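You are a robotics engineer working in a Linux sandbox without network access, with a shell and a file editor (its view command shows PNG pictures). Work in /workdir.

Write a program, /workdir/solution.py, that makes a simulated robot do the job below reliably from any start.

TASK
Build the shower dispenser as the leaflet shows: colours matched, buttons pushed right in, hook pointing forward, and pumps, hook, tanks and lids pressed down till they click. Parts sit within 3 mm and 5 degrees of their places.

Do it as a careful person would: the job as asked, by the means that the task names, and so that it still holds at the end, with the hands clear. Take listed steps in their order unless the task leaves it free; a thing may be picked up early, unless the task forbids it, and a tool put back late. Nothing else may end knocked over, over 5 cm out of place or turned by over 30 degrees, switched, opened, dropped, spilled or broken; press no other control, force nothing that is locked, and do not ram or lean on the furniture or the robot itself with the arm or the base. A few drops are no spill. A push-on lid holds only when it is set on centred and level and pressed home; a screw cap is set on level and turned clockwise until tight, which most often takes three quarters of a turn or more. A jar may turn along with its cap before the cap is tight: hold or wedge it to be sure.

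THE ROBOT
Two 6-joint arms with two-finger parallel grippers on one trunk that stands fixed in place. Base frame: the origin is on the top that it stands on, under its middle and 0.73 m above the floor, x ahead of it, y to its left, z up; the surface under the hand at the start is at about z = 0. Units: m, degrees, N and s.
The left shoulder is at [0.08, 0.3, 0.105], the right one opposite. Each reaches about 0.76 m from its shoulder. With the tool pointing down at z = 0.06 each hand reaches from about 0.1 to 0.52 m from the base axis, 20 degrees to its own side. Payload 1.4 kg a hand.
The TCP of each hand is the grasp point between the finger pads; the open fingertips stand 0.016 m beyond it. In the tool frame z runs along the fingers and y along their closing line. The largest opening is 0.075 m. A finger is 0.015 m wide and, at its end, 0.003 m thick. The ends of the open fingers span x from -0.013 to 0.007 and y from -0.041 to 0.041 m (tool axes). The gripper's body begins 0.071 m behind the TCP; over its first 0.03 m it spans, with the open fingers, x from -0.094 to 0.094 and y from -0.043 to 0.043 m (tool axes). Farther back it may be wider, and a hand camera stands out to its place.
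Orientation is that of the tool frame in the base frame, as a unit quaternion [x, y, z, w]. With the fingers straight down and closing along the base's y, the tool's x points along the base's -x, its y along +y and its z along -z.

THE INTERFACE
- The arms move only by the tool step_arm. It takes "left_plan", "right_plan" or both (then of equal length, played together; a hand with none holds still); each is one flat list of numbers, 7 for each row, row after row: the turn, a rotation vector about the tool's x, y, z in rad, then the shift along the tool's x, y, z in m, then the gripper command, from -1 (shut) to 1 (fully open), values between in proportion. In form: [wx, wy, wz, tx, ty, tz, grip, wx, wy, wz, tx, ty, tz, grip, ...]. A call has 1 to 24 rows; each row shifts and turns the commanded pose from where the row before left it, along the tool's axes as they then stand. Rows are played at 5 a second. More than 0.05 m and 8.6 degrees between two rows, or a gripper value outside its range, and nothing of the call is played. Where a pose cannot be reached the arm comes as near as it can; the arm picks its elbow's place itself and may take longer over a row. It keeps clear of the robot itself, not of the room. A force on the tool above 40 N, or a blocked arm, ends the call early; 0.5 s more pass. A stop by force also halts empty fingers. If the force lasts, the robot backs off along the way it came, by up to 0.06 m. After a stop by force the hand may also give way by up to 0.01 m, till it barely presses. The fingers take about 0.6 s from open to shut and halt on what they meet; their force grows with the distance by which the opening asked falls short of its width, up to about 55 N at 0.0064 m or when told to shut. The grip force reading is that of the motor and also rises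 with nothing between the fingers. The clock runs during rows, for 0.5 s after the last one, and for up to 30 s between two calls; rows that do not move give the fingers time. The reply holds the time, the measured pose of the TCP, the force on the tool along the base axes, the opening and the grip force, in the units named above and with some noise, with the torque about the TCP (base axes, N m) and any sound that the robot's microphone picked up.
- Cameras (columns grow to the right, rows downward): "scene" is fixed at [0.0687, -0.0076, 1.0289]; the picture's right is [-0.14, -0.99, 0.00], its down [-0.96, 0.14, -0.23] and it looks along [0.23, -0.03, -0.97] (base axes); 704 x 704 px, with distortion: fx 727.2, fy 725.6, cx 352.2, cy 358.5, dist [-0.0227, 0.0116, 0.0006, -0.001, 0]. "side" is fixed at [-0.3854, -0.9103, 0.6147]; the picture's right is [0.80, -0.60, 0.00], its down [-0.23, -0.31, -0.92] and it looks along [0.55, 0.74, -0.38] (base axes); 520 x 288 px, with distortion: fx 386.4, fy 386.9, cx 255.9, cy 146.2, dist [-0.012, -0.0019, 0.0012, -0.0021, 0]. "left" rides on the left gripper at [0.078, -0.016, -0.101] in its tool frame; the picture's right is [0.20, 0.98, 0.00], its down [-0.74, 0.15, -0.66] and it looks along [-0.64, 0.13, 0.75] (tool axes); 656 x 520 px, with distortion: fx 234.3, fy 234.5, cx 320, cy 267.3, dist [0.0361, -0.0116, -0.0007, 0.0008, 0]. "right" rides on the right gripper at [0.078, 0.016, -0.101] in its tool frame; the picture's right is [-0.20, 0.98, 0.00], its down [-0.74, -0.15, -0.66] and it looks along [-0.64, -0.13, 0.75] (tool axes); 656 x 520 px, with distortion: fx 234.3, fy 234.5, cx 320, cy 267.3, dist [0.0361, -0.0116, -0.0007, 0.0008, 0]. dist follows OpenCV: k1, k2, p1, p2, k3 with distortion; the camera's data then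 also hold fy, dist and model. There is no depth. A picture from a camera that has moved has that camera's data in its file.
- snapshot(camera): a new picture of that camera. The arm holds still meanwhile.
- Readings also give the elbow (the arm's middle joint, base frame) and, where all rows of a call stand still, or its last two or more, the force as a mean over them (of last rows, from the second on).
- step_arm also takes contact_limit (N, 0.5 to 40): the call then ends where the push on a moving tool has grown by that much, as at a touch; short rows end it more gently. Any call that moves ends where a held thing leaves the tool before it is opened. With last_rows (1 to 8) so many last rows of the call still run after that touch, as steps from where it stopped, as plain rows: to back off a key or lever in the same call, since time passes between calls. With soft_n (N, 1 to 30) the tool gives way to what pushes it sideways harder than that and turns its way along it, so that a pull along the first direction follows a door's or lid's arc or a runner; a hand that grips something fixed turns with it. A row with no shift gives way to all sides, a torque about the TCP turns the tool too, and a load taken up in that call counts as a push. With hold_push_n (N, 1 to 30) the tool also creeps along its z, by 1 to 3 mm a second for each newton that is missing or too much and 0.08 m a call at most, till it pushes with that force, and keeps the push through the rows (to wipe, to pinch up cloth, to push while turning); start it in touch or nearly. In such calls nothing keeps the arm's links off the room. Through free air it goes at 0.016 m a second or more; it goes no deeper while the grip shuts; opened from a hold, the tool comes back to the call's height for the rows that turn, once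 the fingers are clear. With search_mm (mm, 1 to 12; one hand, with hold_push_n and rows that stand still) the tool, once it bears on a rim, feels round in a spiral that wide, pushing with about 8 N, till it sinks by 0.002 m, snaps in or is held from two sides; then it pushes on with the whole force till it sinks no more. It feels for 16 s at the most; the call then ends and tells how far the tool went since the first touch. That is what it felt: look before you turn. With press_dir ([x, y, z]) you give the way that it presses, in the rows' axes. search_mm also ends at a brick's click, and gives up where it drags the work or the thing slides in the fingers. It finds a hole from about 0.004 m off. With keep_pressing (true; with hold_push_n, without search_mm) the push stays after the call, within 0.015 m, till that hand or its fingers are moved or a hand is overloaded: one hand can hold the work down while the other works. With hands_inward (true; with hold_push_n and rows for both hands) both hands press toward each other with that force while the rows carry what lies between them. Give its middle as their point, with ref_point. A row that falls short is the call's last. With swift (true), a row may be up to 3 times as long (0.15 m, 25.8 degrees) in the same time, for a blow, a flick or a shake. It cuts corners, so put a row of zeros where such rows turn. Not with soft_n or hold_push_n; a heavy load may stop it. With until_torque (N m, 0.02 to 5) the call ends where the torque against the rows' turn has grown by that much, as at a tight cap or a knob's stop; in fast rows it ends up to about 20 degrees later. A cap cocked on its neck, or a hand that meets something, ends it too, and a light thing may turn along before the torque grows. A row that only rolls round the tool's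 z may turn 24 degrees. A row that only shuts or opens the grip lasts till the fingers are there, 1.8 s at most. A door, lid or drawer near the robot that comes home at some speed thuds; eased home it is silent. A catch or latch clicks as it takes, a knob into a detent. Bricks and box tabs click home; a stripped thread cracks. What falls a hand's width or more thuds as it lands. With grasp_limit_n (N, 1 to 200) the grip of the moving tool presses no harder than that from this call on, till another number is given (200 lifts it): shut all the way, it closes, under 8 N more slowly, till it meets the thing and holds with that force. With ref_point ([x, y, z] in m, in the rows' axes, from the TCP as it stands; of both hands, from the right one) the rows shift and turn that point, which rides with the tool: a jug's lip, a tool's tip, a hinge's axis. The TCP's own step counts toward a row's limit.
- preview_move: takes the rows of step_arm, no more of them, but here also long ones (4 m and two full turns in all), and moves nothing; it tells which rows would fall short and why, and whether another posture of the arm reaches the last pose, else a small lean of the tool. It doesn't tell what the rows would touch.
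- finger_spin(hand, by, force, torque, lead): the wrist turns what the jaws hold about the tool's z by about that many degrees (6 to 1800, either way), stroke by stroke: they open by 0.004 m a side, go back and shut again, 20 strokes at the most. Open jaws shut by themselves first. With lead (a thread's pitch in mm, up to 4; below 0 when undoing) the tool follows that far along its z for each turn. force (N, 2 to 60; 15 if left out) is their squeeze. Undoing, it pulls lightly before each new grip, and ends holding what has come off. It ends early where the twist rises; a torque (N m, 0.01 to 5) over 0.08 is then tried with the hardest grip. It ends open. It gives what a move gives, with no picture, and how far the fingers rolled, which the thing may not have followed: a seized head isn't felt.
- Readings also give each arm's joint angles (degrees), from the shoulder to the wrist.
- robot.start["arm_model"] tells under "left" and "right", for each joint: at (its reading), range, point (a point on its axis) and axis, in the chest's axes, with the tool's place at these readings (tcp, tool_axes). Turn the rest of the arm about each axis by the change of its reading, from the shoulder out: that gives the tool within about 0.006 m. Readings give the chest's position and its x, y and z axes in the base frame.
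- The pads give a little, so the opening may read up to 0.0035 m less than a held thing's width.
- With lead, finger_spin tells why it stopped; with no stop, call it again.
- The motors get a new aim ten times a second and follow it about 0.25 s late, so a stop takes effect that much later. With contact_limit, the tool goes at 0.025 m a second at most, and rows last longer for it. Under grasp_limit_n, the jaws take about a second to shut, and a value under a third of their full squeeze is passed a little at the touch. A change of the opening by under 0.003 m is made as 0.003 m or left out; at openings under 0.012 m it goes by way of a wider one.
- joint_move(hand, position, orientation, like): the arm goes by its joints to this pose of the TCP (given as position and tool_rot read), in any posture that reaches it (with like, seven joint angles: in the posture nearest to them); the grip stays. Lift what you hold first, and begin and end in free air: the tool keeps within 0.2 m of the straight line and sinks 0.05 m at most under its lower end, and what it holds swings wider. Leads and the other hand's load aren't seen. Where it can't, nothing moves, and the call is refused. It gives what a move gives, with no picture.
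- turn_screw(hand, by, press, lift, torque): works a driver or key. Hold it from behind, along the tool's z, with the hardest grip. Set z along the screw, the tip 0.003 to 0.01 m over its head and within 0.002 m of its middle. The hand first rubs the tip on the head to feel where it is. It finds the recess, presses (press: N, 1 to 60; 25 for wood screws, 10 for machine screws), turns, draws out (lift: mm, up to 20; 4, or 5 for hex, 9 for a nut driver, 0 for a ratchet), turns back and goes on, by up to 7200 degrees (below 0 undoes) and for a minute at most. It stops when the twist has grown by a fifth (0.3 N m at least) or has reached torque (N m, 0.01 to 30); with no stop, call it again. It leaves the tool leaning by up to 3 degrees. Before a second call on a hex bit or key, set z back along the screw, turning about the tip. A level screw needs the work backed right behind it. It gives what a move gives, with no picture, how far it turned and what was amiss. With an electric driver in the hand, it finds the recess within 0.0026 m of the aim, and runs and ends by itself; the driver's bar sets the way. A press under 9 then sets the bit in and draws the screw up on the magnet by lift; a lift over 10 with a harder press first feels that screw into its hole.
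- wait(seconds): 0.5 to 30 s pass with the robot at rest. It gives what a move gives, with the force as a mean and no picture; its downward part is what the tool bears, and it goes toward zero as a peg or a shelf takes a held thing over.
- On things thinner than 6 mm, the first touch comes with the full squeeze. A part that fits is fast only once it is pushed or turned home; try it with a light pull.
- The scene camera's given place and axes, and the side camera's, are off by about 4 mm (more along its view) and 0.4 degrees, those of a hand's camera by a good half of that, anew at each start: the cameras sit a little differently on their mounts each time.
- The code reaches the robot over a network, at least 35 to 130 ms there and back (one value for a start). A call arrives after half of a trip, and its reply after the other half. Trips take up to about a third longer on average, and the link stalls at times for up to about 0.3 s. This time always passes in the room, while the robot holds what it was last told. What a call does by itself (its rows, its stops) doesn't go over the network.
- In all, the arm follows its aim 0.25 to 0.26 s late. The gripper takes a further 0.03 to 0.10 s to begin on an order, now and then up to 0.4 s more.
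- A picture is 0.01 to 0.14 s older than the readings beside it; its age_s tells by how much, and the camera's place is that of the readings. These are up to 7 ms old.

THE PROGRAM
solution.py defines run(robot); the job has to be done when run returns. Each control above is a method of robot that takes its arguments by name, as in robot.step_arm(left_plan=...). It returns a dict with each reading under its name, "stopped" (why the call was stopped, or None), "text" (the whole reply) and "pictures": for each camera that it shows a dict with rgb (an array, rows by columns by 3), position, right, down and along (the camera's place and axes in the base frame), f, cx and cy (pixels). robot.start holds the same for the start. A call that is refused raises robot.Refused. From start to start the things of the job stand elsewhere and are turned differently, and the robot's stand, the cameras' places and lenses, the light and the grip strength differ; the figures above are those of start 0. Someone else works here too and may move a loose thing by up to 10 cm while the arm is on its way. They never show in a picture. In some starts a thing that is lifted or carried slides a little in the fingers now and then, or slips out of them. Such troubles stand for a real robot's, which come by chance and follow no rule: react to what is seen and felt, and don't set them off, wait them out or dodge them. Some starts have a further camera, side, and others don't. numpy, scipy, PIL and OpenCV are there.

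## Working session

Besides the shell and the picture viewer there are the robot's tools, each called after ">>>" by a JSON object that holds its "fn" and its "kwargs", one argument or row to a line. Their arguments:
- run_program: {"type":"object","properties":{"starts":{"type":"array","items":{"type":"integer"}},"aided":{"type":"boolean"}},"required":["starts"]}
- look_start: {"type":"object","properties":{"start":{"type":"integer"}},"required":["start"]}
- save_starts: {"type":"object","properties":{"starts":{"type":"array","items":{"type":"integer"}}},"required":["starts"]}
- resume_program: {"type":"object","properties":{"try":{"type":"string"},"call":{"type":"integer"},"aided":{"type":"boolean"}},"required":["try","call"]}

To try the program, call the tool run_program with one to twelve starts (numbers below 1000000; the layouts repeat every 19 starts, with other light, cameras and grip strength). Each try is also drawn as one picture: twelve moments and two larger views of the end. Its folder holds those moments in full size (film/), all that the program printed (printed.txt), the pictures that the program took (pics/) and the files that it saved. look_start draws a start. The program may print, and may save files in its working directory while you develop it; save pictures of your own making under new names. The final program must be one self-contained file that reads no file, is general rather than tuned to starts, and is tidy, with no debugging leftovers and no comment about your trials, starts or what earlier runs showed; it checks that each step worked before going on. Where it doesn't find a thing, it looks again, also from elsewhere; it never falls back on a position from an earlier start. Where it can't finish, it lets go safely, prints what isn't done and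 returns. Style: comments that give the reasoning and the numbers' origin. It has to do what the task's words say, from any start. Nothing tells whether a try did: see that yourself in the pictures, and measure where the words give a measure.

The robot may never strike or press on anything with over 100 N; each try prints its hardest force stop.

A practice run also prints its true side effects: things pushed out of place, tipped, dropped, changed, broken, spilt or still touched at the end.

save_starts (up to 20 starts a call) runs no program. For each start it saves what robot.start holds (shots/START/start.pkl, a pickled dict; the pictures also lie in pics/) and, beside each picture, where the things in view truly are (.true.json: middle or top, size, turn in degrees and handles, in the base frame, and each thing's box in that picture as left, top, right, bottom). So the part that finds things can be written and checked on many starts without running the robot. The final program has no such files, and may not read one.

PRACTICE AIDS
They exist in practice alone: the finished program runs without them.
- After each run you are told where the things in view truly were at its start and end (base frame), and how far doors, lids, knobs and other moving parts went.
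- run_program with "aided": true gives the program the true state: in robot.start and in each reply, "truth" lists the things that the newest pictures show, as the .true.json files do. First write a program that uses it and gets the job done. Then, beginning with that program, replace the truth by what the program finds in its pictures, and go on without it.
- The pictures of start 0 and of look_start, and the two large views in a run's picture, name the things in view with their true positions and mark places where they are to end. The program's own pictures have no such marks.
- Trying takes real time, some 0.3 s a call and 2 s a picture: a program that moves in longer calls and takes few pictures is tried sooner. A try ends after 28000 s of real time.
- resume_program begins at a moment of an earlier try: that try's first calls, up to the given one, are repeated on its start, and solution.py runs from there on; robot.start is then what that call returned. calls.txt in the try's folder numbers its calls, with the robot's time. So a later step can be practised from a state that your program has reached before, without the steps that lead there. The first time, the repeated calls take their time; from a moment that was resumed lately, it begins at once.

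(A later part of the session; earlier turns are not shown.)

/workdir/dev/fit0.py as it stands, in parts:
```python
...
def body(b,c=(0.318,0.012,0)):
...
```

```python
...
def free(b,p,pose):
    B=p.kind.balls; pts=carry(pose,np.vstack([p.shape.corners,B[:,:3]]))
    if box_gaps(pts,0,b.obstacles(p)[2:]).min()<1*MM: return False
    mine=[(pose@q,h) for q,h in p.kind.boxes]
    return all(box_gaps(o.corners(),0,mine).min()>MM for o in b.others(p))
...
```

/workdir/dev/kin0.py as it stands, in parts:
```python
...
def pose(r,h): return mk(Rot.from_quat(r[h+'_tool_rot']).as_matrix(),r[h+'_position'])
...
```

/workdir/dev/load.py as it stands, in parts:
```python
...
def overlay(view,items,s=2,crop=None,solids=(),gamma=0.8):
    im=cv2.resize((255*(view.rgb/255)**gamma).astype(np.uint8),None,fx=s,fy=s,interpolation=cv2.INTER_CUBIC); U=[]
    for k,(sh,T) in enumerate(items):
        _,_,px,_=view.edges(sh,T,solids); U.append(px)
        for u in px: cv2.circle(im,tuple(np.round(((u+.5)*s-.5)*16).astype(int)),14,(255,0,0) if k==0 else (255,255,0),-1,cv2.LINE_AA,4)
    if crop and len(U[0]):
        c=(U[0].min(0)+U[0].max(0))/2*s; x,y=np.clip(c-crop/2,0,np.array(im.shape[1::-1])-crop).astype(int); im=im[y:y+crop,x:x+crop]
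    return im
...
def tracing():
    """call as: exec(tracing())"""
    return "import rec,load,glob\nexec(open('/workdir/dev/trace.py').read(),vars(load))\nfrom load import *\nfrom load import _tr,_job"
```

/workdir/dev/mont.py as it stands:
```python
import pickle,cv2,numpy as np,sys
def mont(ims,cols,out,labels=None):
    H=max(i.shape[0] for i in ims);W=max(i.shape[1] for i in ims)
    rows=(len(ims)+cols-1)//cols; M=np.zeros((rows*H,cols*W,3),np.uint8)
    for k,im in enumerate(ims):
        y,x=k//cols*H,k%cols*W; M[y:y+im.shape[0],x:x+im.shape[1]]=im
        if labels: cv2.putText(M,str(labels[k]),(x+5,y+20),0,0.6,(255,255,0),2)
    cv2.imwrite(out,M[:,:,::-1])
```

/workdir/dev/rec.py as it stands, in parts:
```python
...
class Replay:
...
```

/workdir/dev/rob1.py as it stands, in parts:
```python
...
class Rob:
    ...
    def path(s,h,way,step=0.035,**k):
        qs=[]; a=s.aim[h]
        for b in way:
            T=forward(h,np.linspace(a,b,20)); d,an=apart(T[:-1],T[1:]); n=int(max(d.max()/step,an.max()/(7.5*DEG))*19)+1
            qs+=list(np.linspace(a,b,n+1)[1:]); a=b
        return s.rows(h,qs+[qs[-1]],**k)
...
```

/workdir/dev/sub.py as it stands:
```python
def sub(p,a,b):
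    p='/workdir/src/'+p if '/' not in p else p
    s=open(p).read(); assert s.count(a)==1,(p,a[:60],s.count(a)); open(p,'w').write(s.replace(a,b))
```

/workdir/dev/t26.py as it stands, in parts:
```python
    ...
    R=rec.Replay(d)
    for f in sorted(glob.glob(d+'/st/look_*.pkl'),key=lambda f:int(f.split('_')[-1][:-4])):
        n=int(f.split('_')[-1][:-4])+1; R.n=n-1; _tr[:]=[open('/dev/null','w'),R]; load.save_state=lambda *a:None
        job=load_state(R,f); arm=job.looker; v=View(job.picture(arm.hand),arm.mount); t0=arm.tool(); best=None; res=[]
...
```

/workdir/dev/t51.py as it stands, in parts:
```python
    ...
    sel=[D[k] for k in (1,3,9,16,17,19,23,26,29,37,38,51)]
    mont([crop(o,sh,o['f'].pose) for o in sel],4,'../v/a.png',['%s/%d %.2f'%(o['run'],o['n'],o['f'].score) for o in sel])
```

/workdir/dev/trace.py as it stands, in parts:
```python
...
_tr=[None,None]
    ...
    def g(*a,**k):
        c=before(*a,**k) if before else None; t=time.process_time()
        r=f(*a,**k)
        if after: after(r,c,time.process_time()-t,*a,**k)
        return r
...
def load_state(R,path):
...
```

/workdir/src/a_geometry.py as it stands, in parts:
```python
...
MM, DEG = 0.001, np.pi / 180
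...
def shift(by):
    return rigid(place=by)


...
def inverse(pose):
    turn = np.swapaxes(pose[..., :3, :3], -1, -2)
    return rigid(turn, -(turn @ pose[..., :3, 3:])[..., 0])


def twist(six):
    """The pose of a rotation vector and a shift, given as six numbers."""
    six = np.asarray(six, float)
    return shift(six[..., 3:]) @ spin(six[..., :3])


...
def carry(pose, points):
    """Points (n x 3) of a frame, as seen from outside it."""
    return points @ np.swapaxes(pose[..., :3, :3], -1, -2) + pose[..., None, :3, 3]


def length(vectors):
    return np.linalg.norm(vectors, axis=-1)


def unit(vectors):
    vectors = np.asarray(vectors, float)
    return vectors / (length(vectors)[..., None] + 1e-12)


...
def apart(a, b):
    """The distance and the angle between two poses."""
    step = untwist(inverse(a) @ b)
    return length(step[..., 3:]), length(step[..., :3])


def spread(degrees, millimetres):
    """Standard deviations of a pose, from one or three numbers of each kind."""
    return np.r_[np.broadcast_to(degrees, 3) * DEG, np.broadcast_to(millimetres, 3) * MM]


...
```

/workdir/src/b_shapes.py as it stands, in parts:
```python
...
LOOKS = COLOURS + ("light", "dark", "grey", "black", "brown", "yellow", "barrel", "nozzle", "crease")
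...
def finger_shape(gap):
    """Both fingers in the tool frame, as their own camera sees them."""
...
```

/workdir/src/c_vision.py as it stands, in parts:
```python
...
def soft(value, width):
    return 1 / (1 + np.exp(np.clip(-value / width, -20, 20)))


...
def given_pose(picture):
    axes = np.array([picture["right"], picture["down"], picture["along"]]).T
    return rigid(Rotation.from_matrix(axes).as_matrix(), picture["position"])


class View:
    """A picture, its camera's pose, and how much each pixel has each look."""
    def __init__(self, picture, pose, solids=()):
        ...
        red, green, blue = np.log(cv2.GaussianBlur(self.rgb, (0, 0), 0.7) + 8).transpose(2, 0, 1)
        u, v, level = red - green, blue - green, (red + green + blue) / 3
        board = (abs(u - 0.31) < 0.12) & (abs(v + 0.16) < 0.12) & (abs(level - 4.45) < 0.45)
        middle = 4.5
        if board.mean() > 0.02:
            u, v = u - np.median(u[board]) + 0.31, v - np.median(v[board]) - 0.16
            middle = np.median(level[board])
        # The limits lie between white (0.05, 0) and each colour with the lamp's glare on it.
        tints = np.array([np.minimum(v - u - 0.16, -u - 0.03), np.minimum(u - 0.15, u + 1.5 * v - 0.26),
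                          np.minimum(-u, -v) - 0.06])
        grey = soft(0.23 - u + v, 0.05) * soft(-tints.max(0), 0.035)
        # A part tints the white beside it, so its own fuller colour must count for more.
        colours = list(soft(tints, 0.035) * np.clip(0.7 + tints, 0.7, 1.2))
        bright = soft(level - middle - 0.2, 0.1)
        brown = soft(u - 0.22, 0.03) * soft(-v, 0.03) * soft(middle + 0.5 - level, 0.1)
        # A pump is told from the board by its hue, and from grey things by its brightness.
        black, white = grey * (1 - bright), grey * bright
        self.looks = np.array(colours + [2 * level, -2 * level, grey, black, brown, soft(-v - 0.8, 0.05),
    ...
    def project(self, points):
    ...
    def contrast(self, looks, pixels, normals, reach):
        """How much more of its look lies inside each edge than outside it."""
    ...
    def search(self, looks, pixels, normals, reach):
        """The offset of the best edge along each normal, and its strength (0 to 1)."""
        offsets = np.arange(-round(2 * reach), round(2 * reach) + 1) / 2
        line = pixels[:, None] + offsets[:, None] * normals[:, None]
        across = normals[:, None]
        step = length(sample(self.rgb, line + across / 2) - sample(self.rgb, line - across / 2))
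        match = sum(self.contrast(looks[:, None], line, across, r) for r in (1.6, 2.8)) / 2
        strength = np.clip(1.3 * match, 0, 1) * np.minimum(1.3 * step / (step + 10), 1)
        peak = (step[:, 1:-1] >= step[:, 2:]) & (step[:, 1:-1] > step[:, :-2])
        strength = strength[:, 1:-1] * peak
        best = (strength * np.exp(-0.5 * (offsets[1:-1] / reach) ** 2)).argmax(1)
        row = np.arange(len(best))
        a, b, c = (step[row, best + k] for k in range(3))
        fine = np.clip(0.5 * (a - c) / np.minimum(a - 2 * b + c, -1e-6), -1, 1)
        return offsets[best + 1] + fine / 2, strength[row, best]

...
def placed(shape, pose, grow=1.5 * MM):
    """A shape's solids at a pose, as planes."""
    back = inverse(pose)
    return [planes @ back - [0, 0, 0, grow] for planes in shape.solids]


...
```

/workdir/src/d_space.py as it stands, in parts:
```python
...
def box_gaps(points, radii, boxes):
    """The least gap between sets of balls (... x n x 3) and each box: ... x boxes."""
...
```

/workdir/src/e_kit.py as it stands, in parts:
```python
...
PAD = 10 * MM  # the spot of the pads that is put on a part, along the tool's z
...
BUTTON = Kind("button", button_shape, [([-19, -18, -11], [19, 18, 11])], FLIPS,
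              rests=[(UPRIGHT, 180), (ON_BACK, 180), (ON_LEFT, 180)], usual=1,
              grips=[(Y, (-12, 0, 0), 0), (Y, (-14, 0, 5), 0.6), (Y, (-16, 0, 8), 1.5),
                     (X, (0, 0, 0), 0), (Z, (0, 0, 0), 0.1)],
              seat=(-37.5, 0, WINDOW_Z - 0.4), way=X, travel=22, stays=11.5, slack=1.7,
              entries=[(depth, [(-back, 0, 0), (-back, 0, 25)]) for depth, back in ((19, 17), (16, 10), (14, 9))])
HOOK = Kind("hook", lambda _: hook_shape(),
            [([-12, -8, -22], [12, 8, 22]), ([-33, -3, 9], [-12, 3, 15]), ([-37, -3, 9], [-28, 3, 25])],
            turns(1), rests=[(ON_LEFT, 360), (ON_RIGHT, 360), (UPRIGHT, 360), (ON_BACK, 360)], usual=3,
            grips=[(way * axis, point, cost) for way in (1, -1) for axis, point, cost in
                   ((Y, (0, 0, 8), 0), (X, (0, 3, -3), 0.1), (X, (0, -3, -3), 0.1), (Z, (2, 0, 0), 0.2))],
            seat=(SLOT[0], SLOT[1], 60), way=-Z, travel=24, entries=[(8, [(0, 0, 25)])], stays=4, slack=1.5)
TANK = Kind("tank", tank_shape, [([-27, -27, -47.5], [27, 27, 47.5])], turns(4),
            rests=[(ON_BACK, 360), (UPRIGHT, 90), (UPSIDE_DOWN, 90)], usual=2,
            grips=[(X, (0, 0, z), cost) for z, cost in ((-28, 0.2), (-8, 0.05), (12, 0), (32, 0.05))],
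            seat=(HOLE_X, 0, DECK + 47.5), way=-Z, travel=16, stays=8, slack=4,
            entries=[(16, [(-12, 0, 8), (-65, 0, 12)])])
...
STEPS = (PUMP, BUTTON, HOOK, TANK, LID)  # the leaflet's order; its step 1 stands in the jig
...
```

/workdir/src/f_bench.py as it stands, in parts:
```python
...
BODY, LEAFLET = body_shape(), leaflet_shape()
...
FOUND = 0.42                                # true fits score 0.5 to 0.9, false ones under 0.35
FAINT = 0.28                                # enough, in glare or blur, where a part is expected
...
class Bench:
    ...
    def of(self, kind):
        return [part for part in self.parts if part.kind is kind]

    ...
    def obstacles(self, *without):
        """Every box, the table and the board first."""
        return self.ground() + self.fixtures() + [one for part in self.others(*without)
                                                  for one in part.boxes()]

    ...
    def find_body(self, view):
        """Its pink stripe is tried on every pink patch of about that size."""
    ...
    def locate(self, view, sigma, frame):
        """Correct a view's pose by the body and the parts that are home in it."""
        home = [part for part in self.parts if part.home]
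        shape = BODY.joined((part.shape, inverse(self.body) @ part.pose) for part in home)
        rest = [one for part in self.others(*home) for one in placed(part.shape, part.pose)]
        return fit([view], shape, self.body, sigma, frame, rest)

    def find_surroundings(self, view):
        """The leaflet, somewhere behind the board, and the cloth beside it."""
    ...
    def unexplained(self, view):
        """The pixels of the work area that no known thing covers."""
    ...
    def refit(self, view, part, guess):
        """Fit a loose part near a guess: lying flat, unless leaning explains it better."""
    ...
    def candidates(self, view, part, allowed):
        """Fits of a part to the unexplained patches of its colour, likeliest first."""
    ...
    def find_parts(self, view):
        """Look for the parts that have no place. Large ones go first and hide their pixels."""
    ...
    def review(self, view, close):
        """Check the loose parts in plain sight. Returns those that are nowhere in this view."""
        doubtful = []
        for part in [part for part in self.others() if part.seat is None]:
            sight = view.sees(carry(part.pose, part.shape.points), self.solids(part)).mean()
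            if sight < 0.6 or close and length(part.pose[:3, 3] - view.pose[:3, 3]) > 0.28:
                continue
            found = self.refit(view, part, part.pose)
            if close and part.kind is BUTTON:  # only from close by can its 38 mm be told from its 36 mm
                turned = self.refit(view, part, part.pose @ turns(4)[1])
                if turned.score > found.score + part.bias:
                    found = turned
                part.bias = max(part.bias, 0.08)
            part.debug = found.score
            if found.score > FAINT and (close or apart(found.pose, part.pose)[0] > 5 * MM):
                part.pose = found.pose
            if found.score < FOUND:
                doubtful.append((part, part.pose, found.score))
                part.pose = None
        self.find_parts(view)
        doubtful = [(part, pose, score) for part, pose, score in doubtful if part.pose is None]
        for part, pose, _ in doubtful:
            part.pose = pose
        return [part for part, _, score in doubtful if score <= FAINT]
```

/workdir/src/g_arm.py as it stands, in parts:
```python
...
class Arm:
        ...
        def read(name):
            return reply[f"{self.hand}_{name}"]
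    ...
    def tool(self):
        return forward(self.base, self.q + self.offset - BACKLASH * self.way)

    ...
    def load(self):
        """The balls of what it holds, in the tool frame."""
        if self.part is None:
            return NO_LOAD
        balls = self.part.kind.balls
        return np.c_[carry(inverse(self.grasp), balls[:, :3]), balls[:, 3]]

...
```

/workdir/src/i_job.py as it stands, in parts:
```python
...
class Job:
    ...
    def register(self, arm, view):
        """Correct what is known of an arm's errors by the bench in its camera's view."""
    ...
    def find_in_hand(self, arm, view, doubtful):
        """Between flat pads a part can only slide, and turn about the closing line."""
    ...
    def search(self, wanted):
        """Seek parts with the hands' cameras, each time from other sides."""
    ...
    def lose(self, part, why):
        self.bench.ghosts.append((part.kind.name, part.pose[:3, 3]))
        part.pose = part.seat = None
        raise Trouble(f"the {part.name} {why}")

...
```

View /workdir/v/a.png

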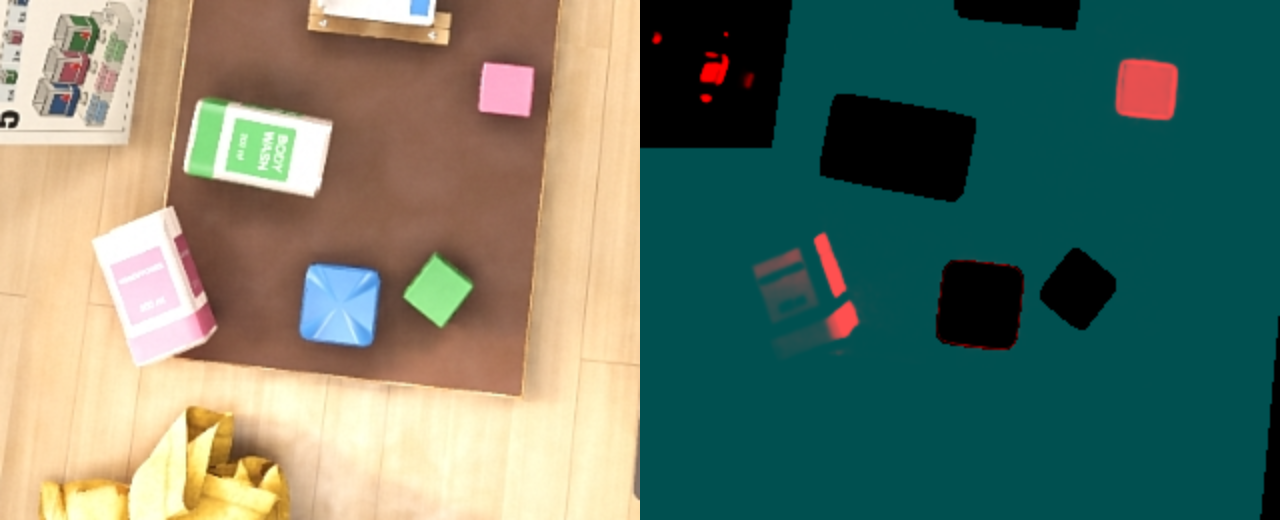

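```bash
cd /workdir/dev; cat > mkscenes.py <<'E'
"""collect the first parked scene picture of each run, with the truth"""
from load import *
import rec
out=[]
for d in sorted(glob.glob('../runs/0[12][0-9]_*')):
    if d.split('/')[-1][:3]<'015' or not os.path.exists(d+'/log.pkl'): continue
    f=open(d+'/log.pkl','rb'); first=pickle.load(f)
    if first[1].get('n0'): continue
    T=None
    try:
        for _ in range(60):
            nm,k,r=pickle.load(f)
            if k.get('camera')=='scene': T=r.get('truth'); pic=r['pictures']['scene']; break
    except EOFError: continue
    if T: out.append((d.split('/')[-1],first[2]['pictures']['scene'],pic,T))
pickle.dump(out,open('scenes.pkl','wb')); print(len(out),[o[0] for o in out])
E
python3 mkscenes.py; cat > scenes.py <<'E'
"""detection on all first scene pictures"""
from load import *
from multiprocessing import Pool
def one(e):
    name,p0,pic,T=e; pic=dict(pic,rgb=cv2.imdecode(pic['rgb'],1)); b=Bench(); v=View(pic,given_pose(p0))
    if not b.find_body(v): return name,'NO BODY',[]
    f=b.locate(v,spread(0.5,[5,5,8]),v.pose); v.pose=b.body@inverse(f.pose)@v.pose; b.find_surroundings(v); b.review(v,False)
    B=np.array([t for t in T if t['name']=='dispenser body'][0]['centre'])*[1,1,0]; bad=[]; sc=[]
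    for p in b.parts:
        nm={'pump':'pump unit','hook':'flannel hook'}.get(p.kind.name)
        c=[t for t in T if t['name']==nm or (p.colour and t['name'].startswith(p.colour) and t['name'].endswith(p.kind.name))]
        if p.pose is None: bad.append('%s missing%s'%(p.name,'' if c else '(hidden)')); continue
        x=carry(inverse(b.body)@p.pose,np.array([[-0.0125,0,0.0015]])*(p.kind is HOOK))[0]
        e=min([length(np.array(t['centre'])-B-x) for t in c],default=9); sc.append(max(p.debug) if isinstance(p.debug,list) else p.debug)
        if e>9*MM: bad.append('%s off %.0f (%s)'%(p.name,e/MM,p.debug))
    return name,bad,sc
if __name__=='__main__':
    cv2.setNumThreads(1); S=[e for e in pickle.load(open('scenes.pkl','rb')) if len(sys.argv)<2 or any(e[0].endswith('t'+a) for a in sys.argv[1:])]
    with Pool(2) as P: res=P.map(one,S)
    for n,bad,sc in res:
        if bad: print(n,bad)
    sc=np.concatenate([r[2] for r in res]); print(len(S),'scenes; score percentiles',np.percentile(sc,[1,5,25,50]))
E
time python3 scenes.py
```

```text
34 ['016_start19', '016_start21', '016_start22', '016_start35', '018_start35', '018_start38', '018_start41', '018_start47', '019_start35', '019_start38', '019_start41', '019_start47', '020_start20', '020_start24', '020_start31', '020_start35', '021_start57', '021_start59', '021_start60', '021_start61', '021_start63', '021_start64', '022_start58', '022_start65', '022_start66', '022_start67', '022_start68', '022_start70', '022_start71', '022_start72', '022_start73', '022_start74', '022_start75', '022_start80']multiprocessing.pool.RemoteTraceback: 
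"""
Traceback (most recent call last):
  File "/workdir/dev/scenes.py", line 8, in one
    B=np.array([t for t in T if t['name']=='dispenser body'][0]['centre'])*[1,1,0]; bad=[]; sc=[]
               ~~~~~~~~~~~~~~~~~~~~~~~~~~~~~~~~~~~~~~~~~~~~~^^^
IndexError: list index out of range
"""

The above exception was the direct cause of the following exception:

Traceback (most recent call last):
  File "/workdir/dev/scenes.py", line 19, in <module>
    with Pool(2) as P: res=P.map(one,S)
                           ~~~~~^^^^^^^
IndexError: list index out of range

real	0m32.853s
user	1m2.818s
sys	0m0.444s
```

```bash
cd /workdir/dev; python3 - <<'E'
import re
s=open('mkscenes.py').read()
s=s.replace("if T: out.append(","if T: T=T+[t for t in first[2]['truth'] if t['name'] not in [u['name'] for u in T]]\n    if T and any(t['name']=='dispenser body' for t in T): out.append(")
open('mkscenes.py','w').write(s)
E
python3 mkscenes.py | cut -c1-20; time python3 scenes.py
```

```text
34 ['016_start19', '
016_start35 ['pump missing', 'pump missing', 'blue button missing', 'pink lid off 10 ([np.float64(0.63), np.float64(0.62)])']
018_start35 ['pump missing', 'pump missing', 'blue button missing']
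018_start47 ['pump missing', 'pink tank missing']
019_start35 ['pump missing', 'pump missing', 'blue button missing', 'pink lid off 10 ([np.float64(0.61), np.float64(0.61)])']
019_start47 ['pump missing', 'pink tank missing']
020_start24 ['blue button missing']
020_start31 ['pink button missing']
020_start35 ['pump missing', 'pump missing', 'blue button missing', 'pink lid off 10 ([np.float64(0.63), np.float64(0.64)])']
022_start58 ['pink button off 274 ([np.float64(0.48), np.float64(0.48), np.float64(0.47)])', 'pink tank missing']
022_start65 ['pink button missing']
022_start66 ['pink tank missing']
022_start68 ['pump missing']
022_start71 ['green button missing']
022_start73 ['pink lid missing']
022_start75 ['pump missing', 'pump missing']
34 scenes; score percentiles [0.44 0.54 0.67 0.77]
real	2m53.258s
user	5m17.381s
sys	0m0.684s
```

```bash
cd /workdir/dev; cat > t60.py <<'E'
from load import *
S={e[0]:e for e in pickle.load(open('scenes.pkl','rb'))}; ims=[]; lab=[]
for name,part in [('018_start35','blue button'),('018_start47','pink tank'),('020_start24','blue button'),('020_start31','pink button'),('022_start58','pink button'),('022_start58','pink tank'),('022_start65','pink button'),('022_start66','pink tank'),('022_start71','green button'),('022_start73','pink lid')]:
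    _,p0,pic,T=S[name]; pic=dict(pic,rgb=cv2.imdecode(pic['rgb'],1)); b=Bench(); v=View(pic,given_pose(p0)); b.find_body(v)
    f=b.locate(v,spread(0.5,[5,5,8]),v.pose); v.pose=b.body@inverse(f.pose)@v.pose; b.find_surroundings(v)
    B=np.array([t for t in T if t['name']=='dispenser body'][0]['centre'])*[1,1,0]; p=[p for p in b.parts if p.name==part][0]
    t=[t for t in T if t['name'].startswith(p.colour) and t['name'].endswith(p.kind.name)][0]; x=carry(b.body,(np.array(t['centre'])-B)[None])[0]
    c=[f for f in b.candidates(v,p,b.unexplained(v)) if length(f.pose[:3,3]-x)<0.012]
    print(name,part,t['tilt'],['%.2f/%d>%.2f'%(f.score,f.count,b.refit(v,p,f.pose).score) for f in c[:4]])
    u=v.project(x[None])[0].astype(int); m=np.dstack([np.clip(v.looks[LOOKS.index(p.colour)],0,1)*255]*3).astype(np.uint8)
    ims.append(np.vstack([cv2.resize(np.pad(a,((50,50),(50,50),(0,0)))[u[1]:u[1]+100,u[0]:u[0]+100],None,fx=1.6,fy=1.6) for a in (pic['rgb'],m)])); lab.append(name[9:])
mont(ims,10,'../v/a.png',lab)
E
python3 t60.py
```

```text
018_start35 blue button 0 []
018_start47 pink tank 0 ['0.41/189>0.39', '0.41/189>0.39', '0.39/188>0.39', '0.39/189>0.39']
020_start24 blue button 0 []
020_start31 pink button 0 ['0.35/51>0.36', '0.31/51>0.34', '0.23/46>0.27']
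022_start58 pink button 0 ['0.43/50>0.43', '0.38/50>0.40', '0.33/44>0.38', '0.30/42>0.37']
022_start58 pink tank 90 []
022_start65 pink button 0 ['0.44/51>0.42', '0.39/51>0.44', '0.33/43>0.37', '0.31/43>0.37']
022_start66 pink tank 0 ['0.35/185>0.35', '0.35/185>0.34', '0.34/185>0.35', '0.34/185>0.35']
022_start71 green button 0 []
022_start73 pink lid 0 ['0.37/66>0.38', '0.37/66>0.38', '0.36/66>0.35', '0.33/66>0.35']
```

View /workdir/v/a.png

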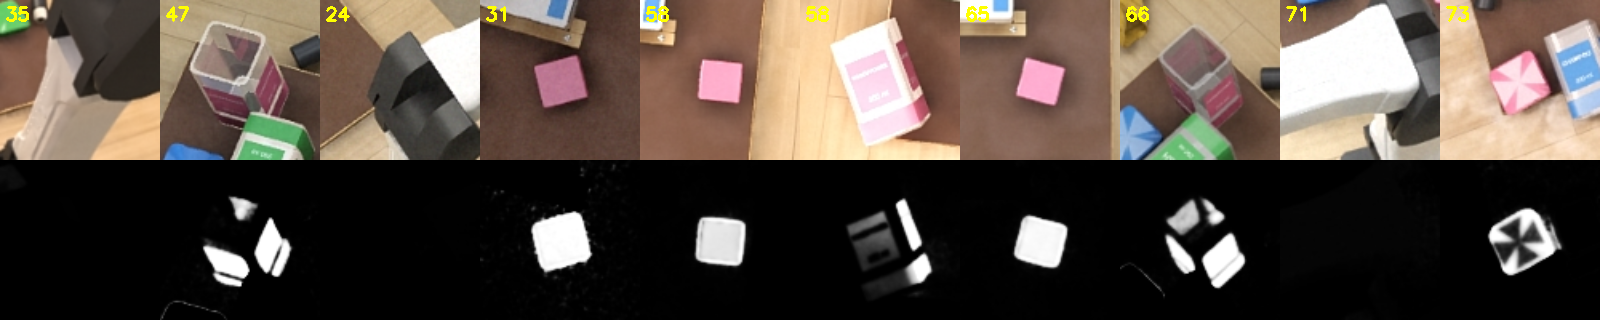

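```bash
cd /workdir/dev; cp -r ../src ../v/src_022; python3 - <<'E'
from sub import sub
sub('c_vision.py','''        tints = np.array([np.minimum(v - u - 0.16, -u - 0.03), np.minimum(u - 0.15, u + 1.5 * v - 0.26),
                          np.minimum(-u, -v) - 0.06])''','''        rosy = u + 0.1 * soft(red - np.log(256), 0.01)  # where red is at its top, there is more of it
        tints = np.array([np.minimum(v - u - 0.16, -u - 0.03), np.minimum(rosy - 0.15, rosy + 1.5 * v - 0.26),
                          np.minimum(-u, -v) - 0.06])''')
E
python3 t60.py | grep pink; python3 - <<'E'
from sub import sub
sub('c_vision.py','''        match = sum(self.contrast(looks[:, None], line, across, r) for r in (1.6, 2.8)) / 2
''','''        match = sum(self.contrast(looks[:, None], line, across, r) for r in (2.2, 3.6)) / 2
''')
E
python3 t60.py | grep pink
```

```text
018_start47 pink tank 0 ['0.41/189>0.39', '0.41/189>0.39', '0.39/189>0.39', '0.39/188>0.39']
020_start31 pink button 0 ['0.35/51>0.36', '0.31/51>0.34', '0.23/46>0.27']
022_start58 pink button 0 ['0.65/52>0.64', '0.47/50>0.49', '0.39/44>0.43', '0.37/42>0.41']
022_start58 pink tank 90 ['0.67/175>0.67', '0.67/175>0.67', '0.67/175>0.67', '0.67/175>0.67']
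022_start65 pink button 0 ['0.50/50>0.48', '0.45/51>0.49', '0.35/44>0.38', '0.35/43>0.41']
022_start66 pink tank 0 ['0.35/185>0.35', '0.35/185>0.34', '0.34/185>0.35', '0.34/185>0.35']
022_start73 pink lid 0 ['0.51/66>0.51', '0.50/66>0.50']
018_start47 pink tank 0 ['0.34/189>0.34', '0.34/189>0.34', '0.34/189>0.34', '0.33/189>0.34']
020_start31 pink button 0 ['0.64/51>0.61', '0.62/51>0.61', '0.48/42>0.55', '0.46/43>0.53']
022_start58 pink button 0 ['0.90/52>0.90', '0.68/50>0.68', '0.59/44>0.63', '0.58/42>0.62']
022_start58 pink tank 90 ['0.67/175>0.67', '0.67/175>0.67', '0.67/175>0.67', '0.67/175>0.67']
022_start65 pink button 0 ['0.61/51>0.63', '0.59/51>0.64', '0.50/44>0.56', '0.49/44>0.54']
022_start66 pink tank 0 ['0.34/185>0.34', '0.34/185>0.34', '0.34/185>0.34', '0.34/185>0.34']
022_start73 pink lid 0 ['0.55/66>0.55', '0.55/66>0.56']
```

```bash
cd /workdir/dev; python3 - <<'E'
from sub import sub
sub('c_vision.py','''        match = sum(self.contrast(looks[:, None], line, across, r) for r in (2.2, 3.6)) / 2
''','''        # A bright colour bleeds 2 px into a dark ground, but a narrow mark must be sampled nearer.
        match = np.sort([self.contrast(looks[:, None], line, across, r) for r in (1.6, 2.6, 3.6)], 0)[1:].mean(0)
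''')
E
python3 t60.py | grep pink; time python3 scenes.py
```

```text
018_start47 pink tank 0 ['0.42/189>0.42', '0.41/189>0.42', '0.41/189>0.41', '0.41/189>0.41']
020_start31 pink button 0 ['0.69/51>0.70', '0.69/51>0.66', '0.52/44>0.58', '0.52/42>0.59']
022_start58 pink button 0 ['0.94/52>0.95', '0.72/50>0.71', '0.62/44>0.67', '0.61/42>0.66']
022_start58 pink tank 90 ['0.70/175>0.70', '0.70/175>0.70', '0.69/175>0.70', '0.69/175>0.70']
022_start65 pink button 0 ['0.66/51>0.65', '0.64/51>0.65', '0.55/44>0.59', '0.54/44>0.59']
022_start66 pink tank 0 ['0.37/185>0.37', '0.37/185>0.37', '0.37/185>0.37', '0.37/185>0.37']
022_start73 pink lid 0 ['0.59/66>0.59', '0.59/66>0.60']
016_start35 ['pump missing', 'pump missing', 'blue button missing', 'pink lid off 10 ([np.float64(0.64), np.float64(0.64)])']
018_start35 ['pump missing', 'pump missing', 'blue button missing', 'pink lid off 10 ([np.float64(0.65), np.float64(0.65)])']
018_start47 ['pump missing', 'pink tank missing']
019_start35 ['pump missing', 'pump missing', 'blue button missing', 'pink lid off 11 ([np.float64(0.67), np.float64(0.67)])']
019_start47 ['pump missing', 'pink tank missing']
020_start24 ['blue button missing']
020_start35 ['pump missing', 'pump missing', 'blue button missing', 'pink lid off 10 ([np.float64(0.66), np.float64(0.66)])']
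022_start66 ['pink tank missing']
022_start68 ['pump missing']
022_start71 ['green button missing']
022_start75 ['pump missing', 'pump missing']
34 scenes; score percentiles [0.47 0.56 0.7  0.8 ]
real	3m7.695s
user	5m44.731s
sys	0m0.680s
```

```bash
cd /workdir/dev; python3 - <<'E'
from sub import sub
sub('f_bench.py','''            if found.score < FOUND:
                doubtful.append((part, part.pose, found.score))
                part.pose = None
        self.find_parts(view)
        doubtful = [(part, pose, score) for part, pose, score in doubtful if part.pose is None]
        for part, pose, _ in doubtful:
            part.pose = pose
        return [part for part, _, score in doubtful if score <= FAINT]''','''            # While a tank is missing, what passes for its button may be its label.
            suspect = part.kind is BUTTON and any(tank.colour == part.colour and tank.pose is None
                                                  and not tank.held for tank in self.of(TANK))
            if found.score < FOUND or suspect:
                doubtful.append((part, part.pose, found.score))
                part.pose = None
        self.find_parts(view)
        doubtful = [(part, pose, score) for part, pose, score in doubtful if part.pose is None]
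        for part, pose, _ in doubtful:
            if box_gaps(pose[None, :3, 3], 0, self.obstacles()[2:]).min() > 0:  # not inside something else
                part.pose = pose
        return [part for part, _, score in doubtful if score <= FAINT or part.pose is None]''')
sub('i_job.py','''        self.bench.ghosts.append((part.kind.name, part.pose[:3, 3]))
''','''        if part.pose is not None:
            self.bench.ghosts.append((part.kind.name, part.pose[:3, 3]))
''')
E
cat > mkhands.py <<'E'
"""collect in-hand looks: hands_KIND.pkl"""
from load import *
exec(tracing())
load.save_state=lambda *a:None
out={k.name:[] for k in STEPS}; rng=np.random.default_rng(0)
for d in sorted(glob.glob('../runs/02[0-9]_*')+glob.glob('../runs/019_*')):
    fs=glob.glob(d+'/st/look_*.pkl')
    if not fs or d.endswith('022_start75'): continue
    R=rec.Replay(d); _tr[:]=[open('/dev/null','w'),R]
    for n in sorted(int(f.split('_')[-1][:-4]) for f in fs):
        if n+1>=len(R.L): continue
        R.n=n; job=load_state(R,f'{d}/st/look_{n}.pkl'); arm=job.looker; p=arm.part
        if p is None or (p.kind is not HOOK and rng.random()>0.17): continue
        pic=R.L[n+1][2]['pictures'][arm.hand]; T=R.L[n+1][2]['truth']; v=View(dict(pic,rgb=cv2.imdecode(pic['rgb'],1)),arm.mount); job.register(arm,v)
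        B=np.array([t for t in R.start['truth'] if t['name']=='dispenser body'][0]['centre'])*[1,1,0]
        nm={'pump':'pump unit','hook':'flannel hook'}.get(p.kind.name); x=(arm.tool()@inverse(arm.grasp))[:3,3]
        c=[(carry(job.bench.body,(np.array(t['centre'])-B)[None])[0],t['tilt']) for t in T if t['name']==nm or (p.colour and t['name'].startswith(p.colour) and t['name'].endswith(p.kind.name))]
        if not c: continue
        pic=dict(pic,rgb=cv2.imencode('.jpg',cv2.imdecode(pic['rgb'],1),[cv2.IMWRITE_JPEG_QUALITY,97,cv2.IMWRITE_JPEG_SAMPLING_FACTOR,cv2.IMWRITE_JPEG_SAMPLING_FACTOR_444])[1])
        out[p.kind.name].append(dict(id='%s:%d'%(d.split('/')[-1].replace('_start','.'),n+1),pic=pic,tool=arm.tool(),mount=arm.mount,gap=arm.gap,grasp=arm.grasp,colour=p.colour,body=job.bench.body,
             others=[(q.kind.name,q.colour,q.pose) for q in job.bench.others()],true=min(c,key=lambda a:length(a[0]-x))))
for k,v in out.items(): pickle.dump(v,open(f'hands_{k}.pkl','wb')); print(k,len(v))
E
time python3 mkhands.py; ls -la hands_*
```

```text
Still running in the background as job /tmp/bash_jobs.1000/9dc3d0d21013 (pid 4522).
```

```bash
cat /tmp/bash_jobs.1000/9dc3d0d21013/std*; cd /workdir/dev; cat > hands.py <<'E'
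"""hands.py KIND [step] : in-hand tracking, as it was and after a made-up slide"""
from load import *
from multiprocessing import Pool
KINDS={k.name:k for k in STEPS}
class A(Arm):
    def __init__(s): pass
    def tool(s): return s.t
def setup(e,kind):
    job=Job.__new__(Job); job.bench=b=Bench(); b.body=e['body']; job.rng=np.random.default_rng(1); free=list(b.parts)
    def get(k,c):
        p=[p for p in free if p.kind.name==k and p.colour==c][0]; free.remove(p); return p
    for k,c,P in e['others']: get(k,c).pose=P
    a=A(); a.t=e['tool']; a.mount=e['mount']; a.gap=e['gap']; a.grasp=e['grasp']; a.part=get(kind,e['colour']); a.unseen=0
    v=View(dict(e['pic'],rgb=cv2.imdecode(e['pic']['rgb'],1)),a.t@a.mount); return job,a,v
def err(e,a):
    P=a.t@inverse(a.grasp); x=carry(P,np.array([[-0.0125,0,0.0015]])*(a.part.kind is HOOK))[0]
    return length(x-e['true'][0])/MM, abs(np.arccos(P[2,2])/DEG-e['true'][1])*(a.part.kind is not BUTTON)
def one(x):
    kind,e,seed=x; job,a,v=setup(e,kind); rng=np.random.default_rng(seed); t=time.process_time()
    job.find_in_hand(a,v,False); g=a.grasp; r0=(*err(e,a),job.debug.score,job.debug.count)
    down=inverse(a.t)[:3,:3]@-Z; s=np.r_[0,rng.uniform(-12,12)*DEG,0,(unit(down*[1,0,1]+0.4*rng.normal(size=3)*[1,0,1]))*rng.uniform(3,9)*MM]
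    a.grasp=g@shift(PAD*Z)@twist(s)@shift(-PAD*Z); job.find_in_hand(a,v,False)
    P,Q=inverse(g),inverse(a.grasp); n=a.part.kind.nose[None]
    return e['id'],r0,(length(carry(P,n)-carry(Q,n))[0]/MM,apart(P,Q)[1]/DEG,job.debug.score),time.process_time()-t
if __name__=='__main__':
    cv2.setNumThreads(1); kind=sys.argv[1]; E=pickle.load(open(f'hands_{kind}.pkl','rb'))[::int(sys.argv[2]) if len(sys.argv)>2 else 1]
    with Pool(2) as P: res=P.map(one,[(kind,e,i) for i,e in enumerate(E)])
    a=np.array([r[1] for r in res]); b=np.array([r[2] for r in res]); pc=lambda x,q:np.round(np.percentile(x,q),2)
    print(kind,len(res),'err',pc(a[:,0],[50,90]),'tilt',pc(a[:,1],[50,90]),'score',pc(a[:,2],[2,10,50]),'count',pc(a[:,3],[10,50]),'cpu %.1f'%np.mean([r[3] for r in res]))
    print(' off:',' '.join('%s(%.0f,%.0f,%.2f)'%(r[0][1:],*r[1][:3]) for r in res if r[1][0]>4.5 or r[1][1]>6)[:700])
    ok=(b[:,0]<2)&(b[:,1]<4); print(' slides found %.2f; scores of the missed'%ok.mean(),pc(b[~ok,2],[10,50,90]) if (~ok).any() else '')
    pickle.dump(res,open('/tmp/res_hands.pkl','wb'))
E
time python3 hands.py hook 2
```

```text
real	10m4.363s
user	9m59.943s
sys	0m1.638s
pump 59
button 47
hook 181
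tank 61
lid 35
-rw-r--r-- 1 agent agent  7392970 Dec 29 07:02 hands_button.pkl
-rw-r--r-- 1 agent agent 29105381 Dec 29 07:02 hands_hook.pkl
-rw-r--r-- 1 agent agent  5592777 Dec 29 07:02 hands_lid.pkl
-rw-r--r-- 1 agent agent  9556981 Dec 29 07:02 hands_pump.pkl
-rw-r--r-- 1 agent agent 10298457 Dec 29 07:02 hands_tank.pkl
hook 91 err [1.57 5.7 ] tilt [0.72 4.6 ] score [0.28 0.32 0.53] count [21. 26.] cpu 0.8
 off: 20.31:352(10,1,0.36) 20.31:358(9,1,0.47) 22.80:361(6,4,0.28) 22.80:369(7,5,0.35) 22.80:380(6,5,0.33) 22.80:392(6,5,0.32) 22.80:400(6,5,0.32) 22.80:410(6,6,0.34) 22.80:420(9,19,0.53) 22.80:445(14,12,0.53) 22.80:452(30,57,0.26) 22.80:460(30,57,0.31) 22.80:471(30,57,0.29)
 slides found 0.07; scores of the missed [0.22 0.47 0.67]
real	0m47.181s
user	1m31.942s
sys	0m1.277s
```

```bash
cd /workdir/dev; for k in pump button tank lid; do python3 hands.py $k; done; cat > hshow.py <<'E'
from hands import *
kind=sys.argv[1]; E=pickle.load(open(f'hands_{kind}.pkl','rb')); ims=[]; lab=[]
sel=[e for e in E if e['id'][1:] in sys.argv[2:]] if ':' in sys.argv[2] else E[int(sys.argv[2])::int(sys.argv[3])]
for e in sel[:18]:
    job,a,v=setup(e,kind); job.find_in_hand(a,v,False); P=a.t@inverse(a.grasp); v.solids=placed(finger_shape(a.gap),a.t)
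    ims.append(overlay(v,[(a.part.shape,P)],2.2,300,gamma=0.8)); lab.append('%s %.2f'%(e['id'][1:],job.debug.score))
mont(ims,6,'../v/a.png',lab)
E
python3 hshow.py hook 1 10
```

```text
pump 59 err [1.49 2.46] tilt [0.25 0.9 ] score [0.67 0.7  0.79] count [42.8 65. ] cpu 0.3
 off: 
 slides found 0.39; scores of the missed [0.59 0.65 0.78]
button 47 err [1.33 2.32] tilt [0. 0.] score [0.52 0.72 0.8 ] count [27. 41.] cpu 0.3
 off: 20.31:246(7,0,0.94) 20.35:277(5,0,0.50)
 slides found 0.47; scores of the missed [0.53 0.67 0.8 ]
tank 61 err [0.95 2.25] tilt [0.34 1.47] score [0.38 0.58 0.69] count [ 50. 116.] cpu 0.7
 off: 
 slides found 0.69; scores of the missed [0.27 0.51 0.63]
lid 35 err [1.06 1.6 ] tilt [0.73 2.45] score [0.62 0.75 0.89] count [37.8 44. ] cpu 0.2
 off: 
 slides found 0.34; scores of the missed [0.61 0.74 0.85]
```

View /workdir/v/a.png

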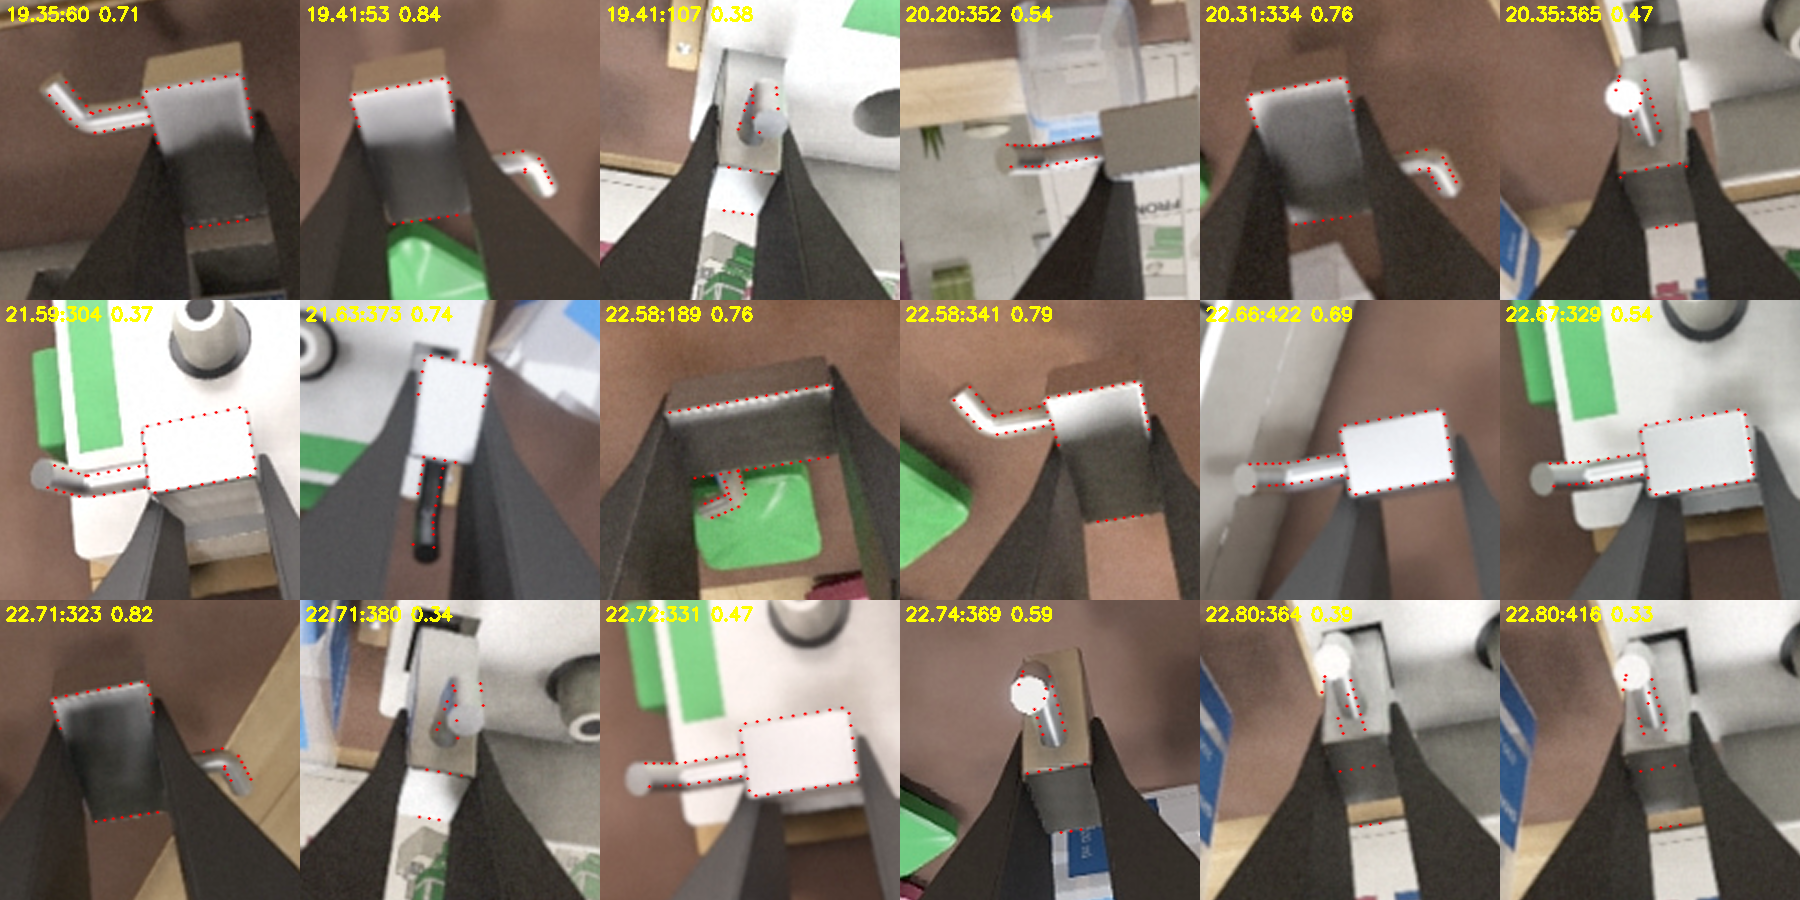

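```bash
cd /workdir/dev; cat > slides.py <<'E'
import glob,re,sys,numpy as np
for f in sorted(sum([glob.glob(a+'/trace.txt') for a in sys.argv[1:]],[])):
    part=None;first=False;out=[];h=None;prev=None;ctx=''
    for l in open(f):
        m=re.search(r' pick (\w+ \w+|hook|pump) ',l)
        if m: part=m.group(1).split()[-1]; first=True; prev=None
        if ' bear ' in l or ' gate ' in l: ctx='c'
        m=re.search(r'^ *(\d+) .* hand ([\d.]+)/(\d+) \[(.*)\]',l)
        if m: h=(m.group(1),np.array(m.group(4).split(),float)); continue
        m=re.search(r'est-true \[(.*)\]',l)
        if m and h:
            e=np.array(m.group(1).split(),float)
            if not first and (abs(h[1][1])>3 or np.linalg.norm(h[1][3:])>2.5 or np.linalg.norm(e-prev)>3.3): out.append('%s %s%s(%.0f° %.0f,%.0f e%.0f)'%(h[0],part,ctx,h[1][1],h[1][3],h[1][5],np.linalg.norm(e)))
            first=False;h=None;prev=e;ctx=''
    if out: print(f.split('/')[2][4:],' '.join(out)[:330])
E
python3 slides.py "../runs/02[012]_*"
```

```text
start20 263 button(1° -1,0 e2) 436 tank(-9° 1,3 e1) 453 tank(-0° -0,0 e4) 506 tank(-0° -0,0 e2) 511 tank(-20° -7,-8 e17) 519 tank(19° 10,5 e2) 522 tank(-6° -1,3 e3) 525 tank(-4° 1,1 e3) 543 tank(-4° 2,3 e2)
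start24 408 tank(-0° 0,-0 e2) 447 tank(0° 0,-3 e13)
start31 352 hook(1° -0,0 e10)
start35 347 hook(-0° 3,1 e4) 452 tank(-0° 0,-0 e1) 520 tank(0° -0,0 e0) 525 tank(-26° -6,-7 e20) 530 tank(26° 9,3 e4) 533 tank(0° -0,0 e3) 551 tank(-0° -0,0 e1) 556 tank(-15° -7,-8 e14) 564 tank(15° 9,5 e5) 567 tank(0° -0,1 e3) 585 tank(-0° 0,-0 e1) 593 tankc(-35° -1,-8 e20) 598 tank(36° 4,5 e4) 601 tank(0° -0,1 e2) 619 tank(-0° 0,-0 e1
start59 331 tank(0° -0,0 e3)
start60 404 hook(-1° -2,0 e4) 420 hook(0° -0,0 e5) 455 tank(0° -0,0 e1) 550 tank(6° 2,2 e1) 685 lid(0° -0,-0 e3)
start61 50 pump(0° 0,-1 e1)
start63 266 button(-4° 1,-1 e1)
start64 413 tank(-6° 0,1 e2) 474 tank(-0° 0,-0 e3)
start65 59 pump(-0° -0,0 e2) 435 tankc(-0° -0,-0 e5)
start67 322 hook(2° 0,-0 e3) 453 tank(-0° 0,-0 e3)
start70 229 buttonc(-16° 3,-6 e6) 234 button(14° -1,5 e0) 733 lid(8° 1,3 e2)
start71 426 tank(2° 1,2 e1)
start72 327 hook(2° 0,-0 e4) 455 tank(4° 1,1 e2)
start73 298 hook(-1° -2,2 e1)
start74 477 tank(-0° 0,-0 e2)
start75 393 tank(-0° -0,0 e9) 395 tank(-0° -0,0 e13) 433 tank(0° -0,0 e6) 452 tankc(0° 1,0 e3) 463 tank(-5° -1,0 e4) 466 tank(3° 0,0 e9) 498 tank(0° 0,-0 e7) 585 tank(-0° -1,1 e9) 604 tankc(1° -2,-2 e8) 689 tank(-0° -0,0 e3) 706 tank(0° 0,0 e3) 779 lid(-0° 0,-0 e13) 798 lid(1° -0,0 e5) 815 lid(-0° 0,-0 e12) 833 lid(0° -0,-0 e11) 915 lid
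start80 336 hook(-2° -0,1 e2) 356 hook(0° 0,-0 e5) 416 hook(24° 9,7 e8) 422 hook(-1° 2,2 e8) 448 hook(0° -0,-0 e31)
```

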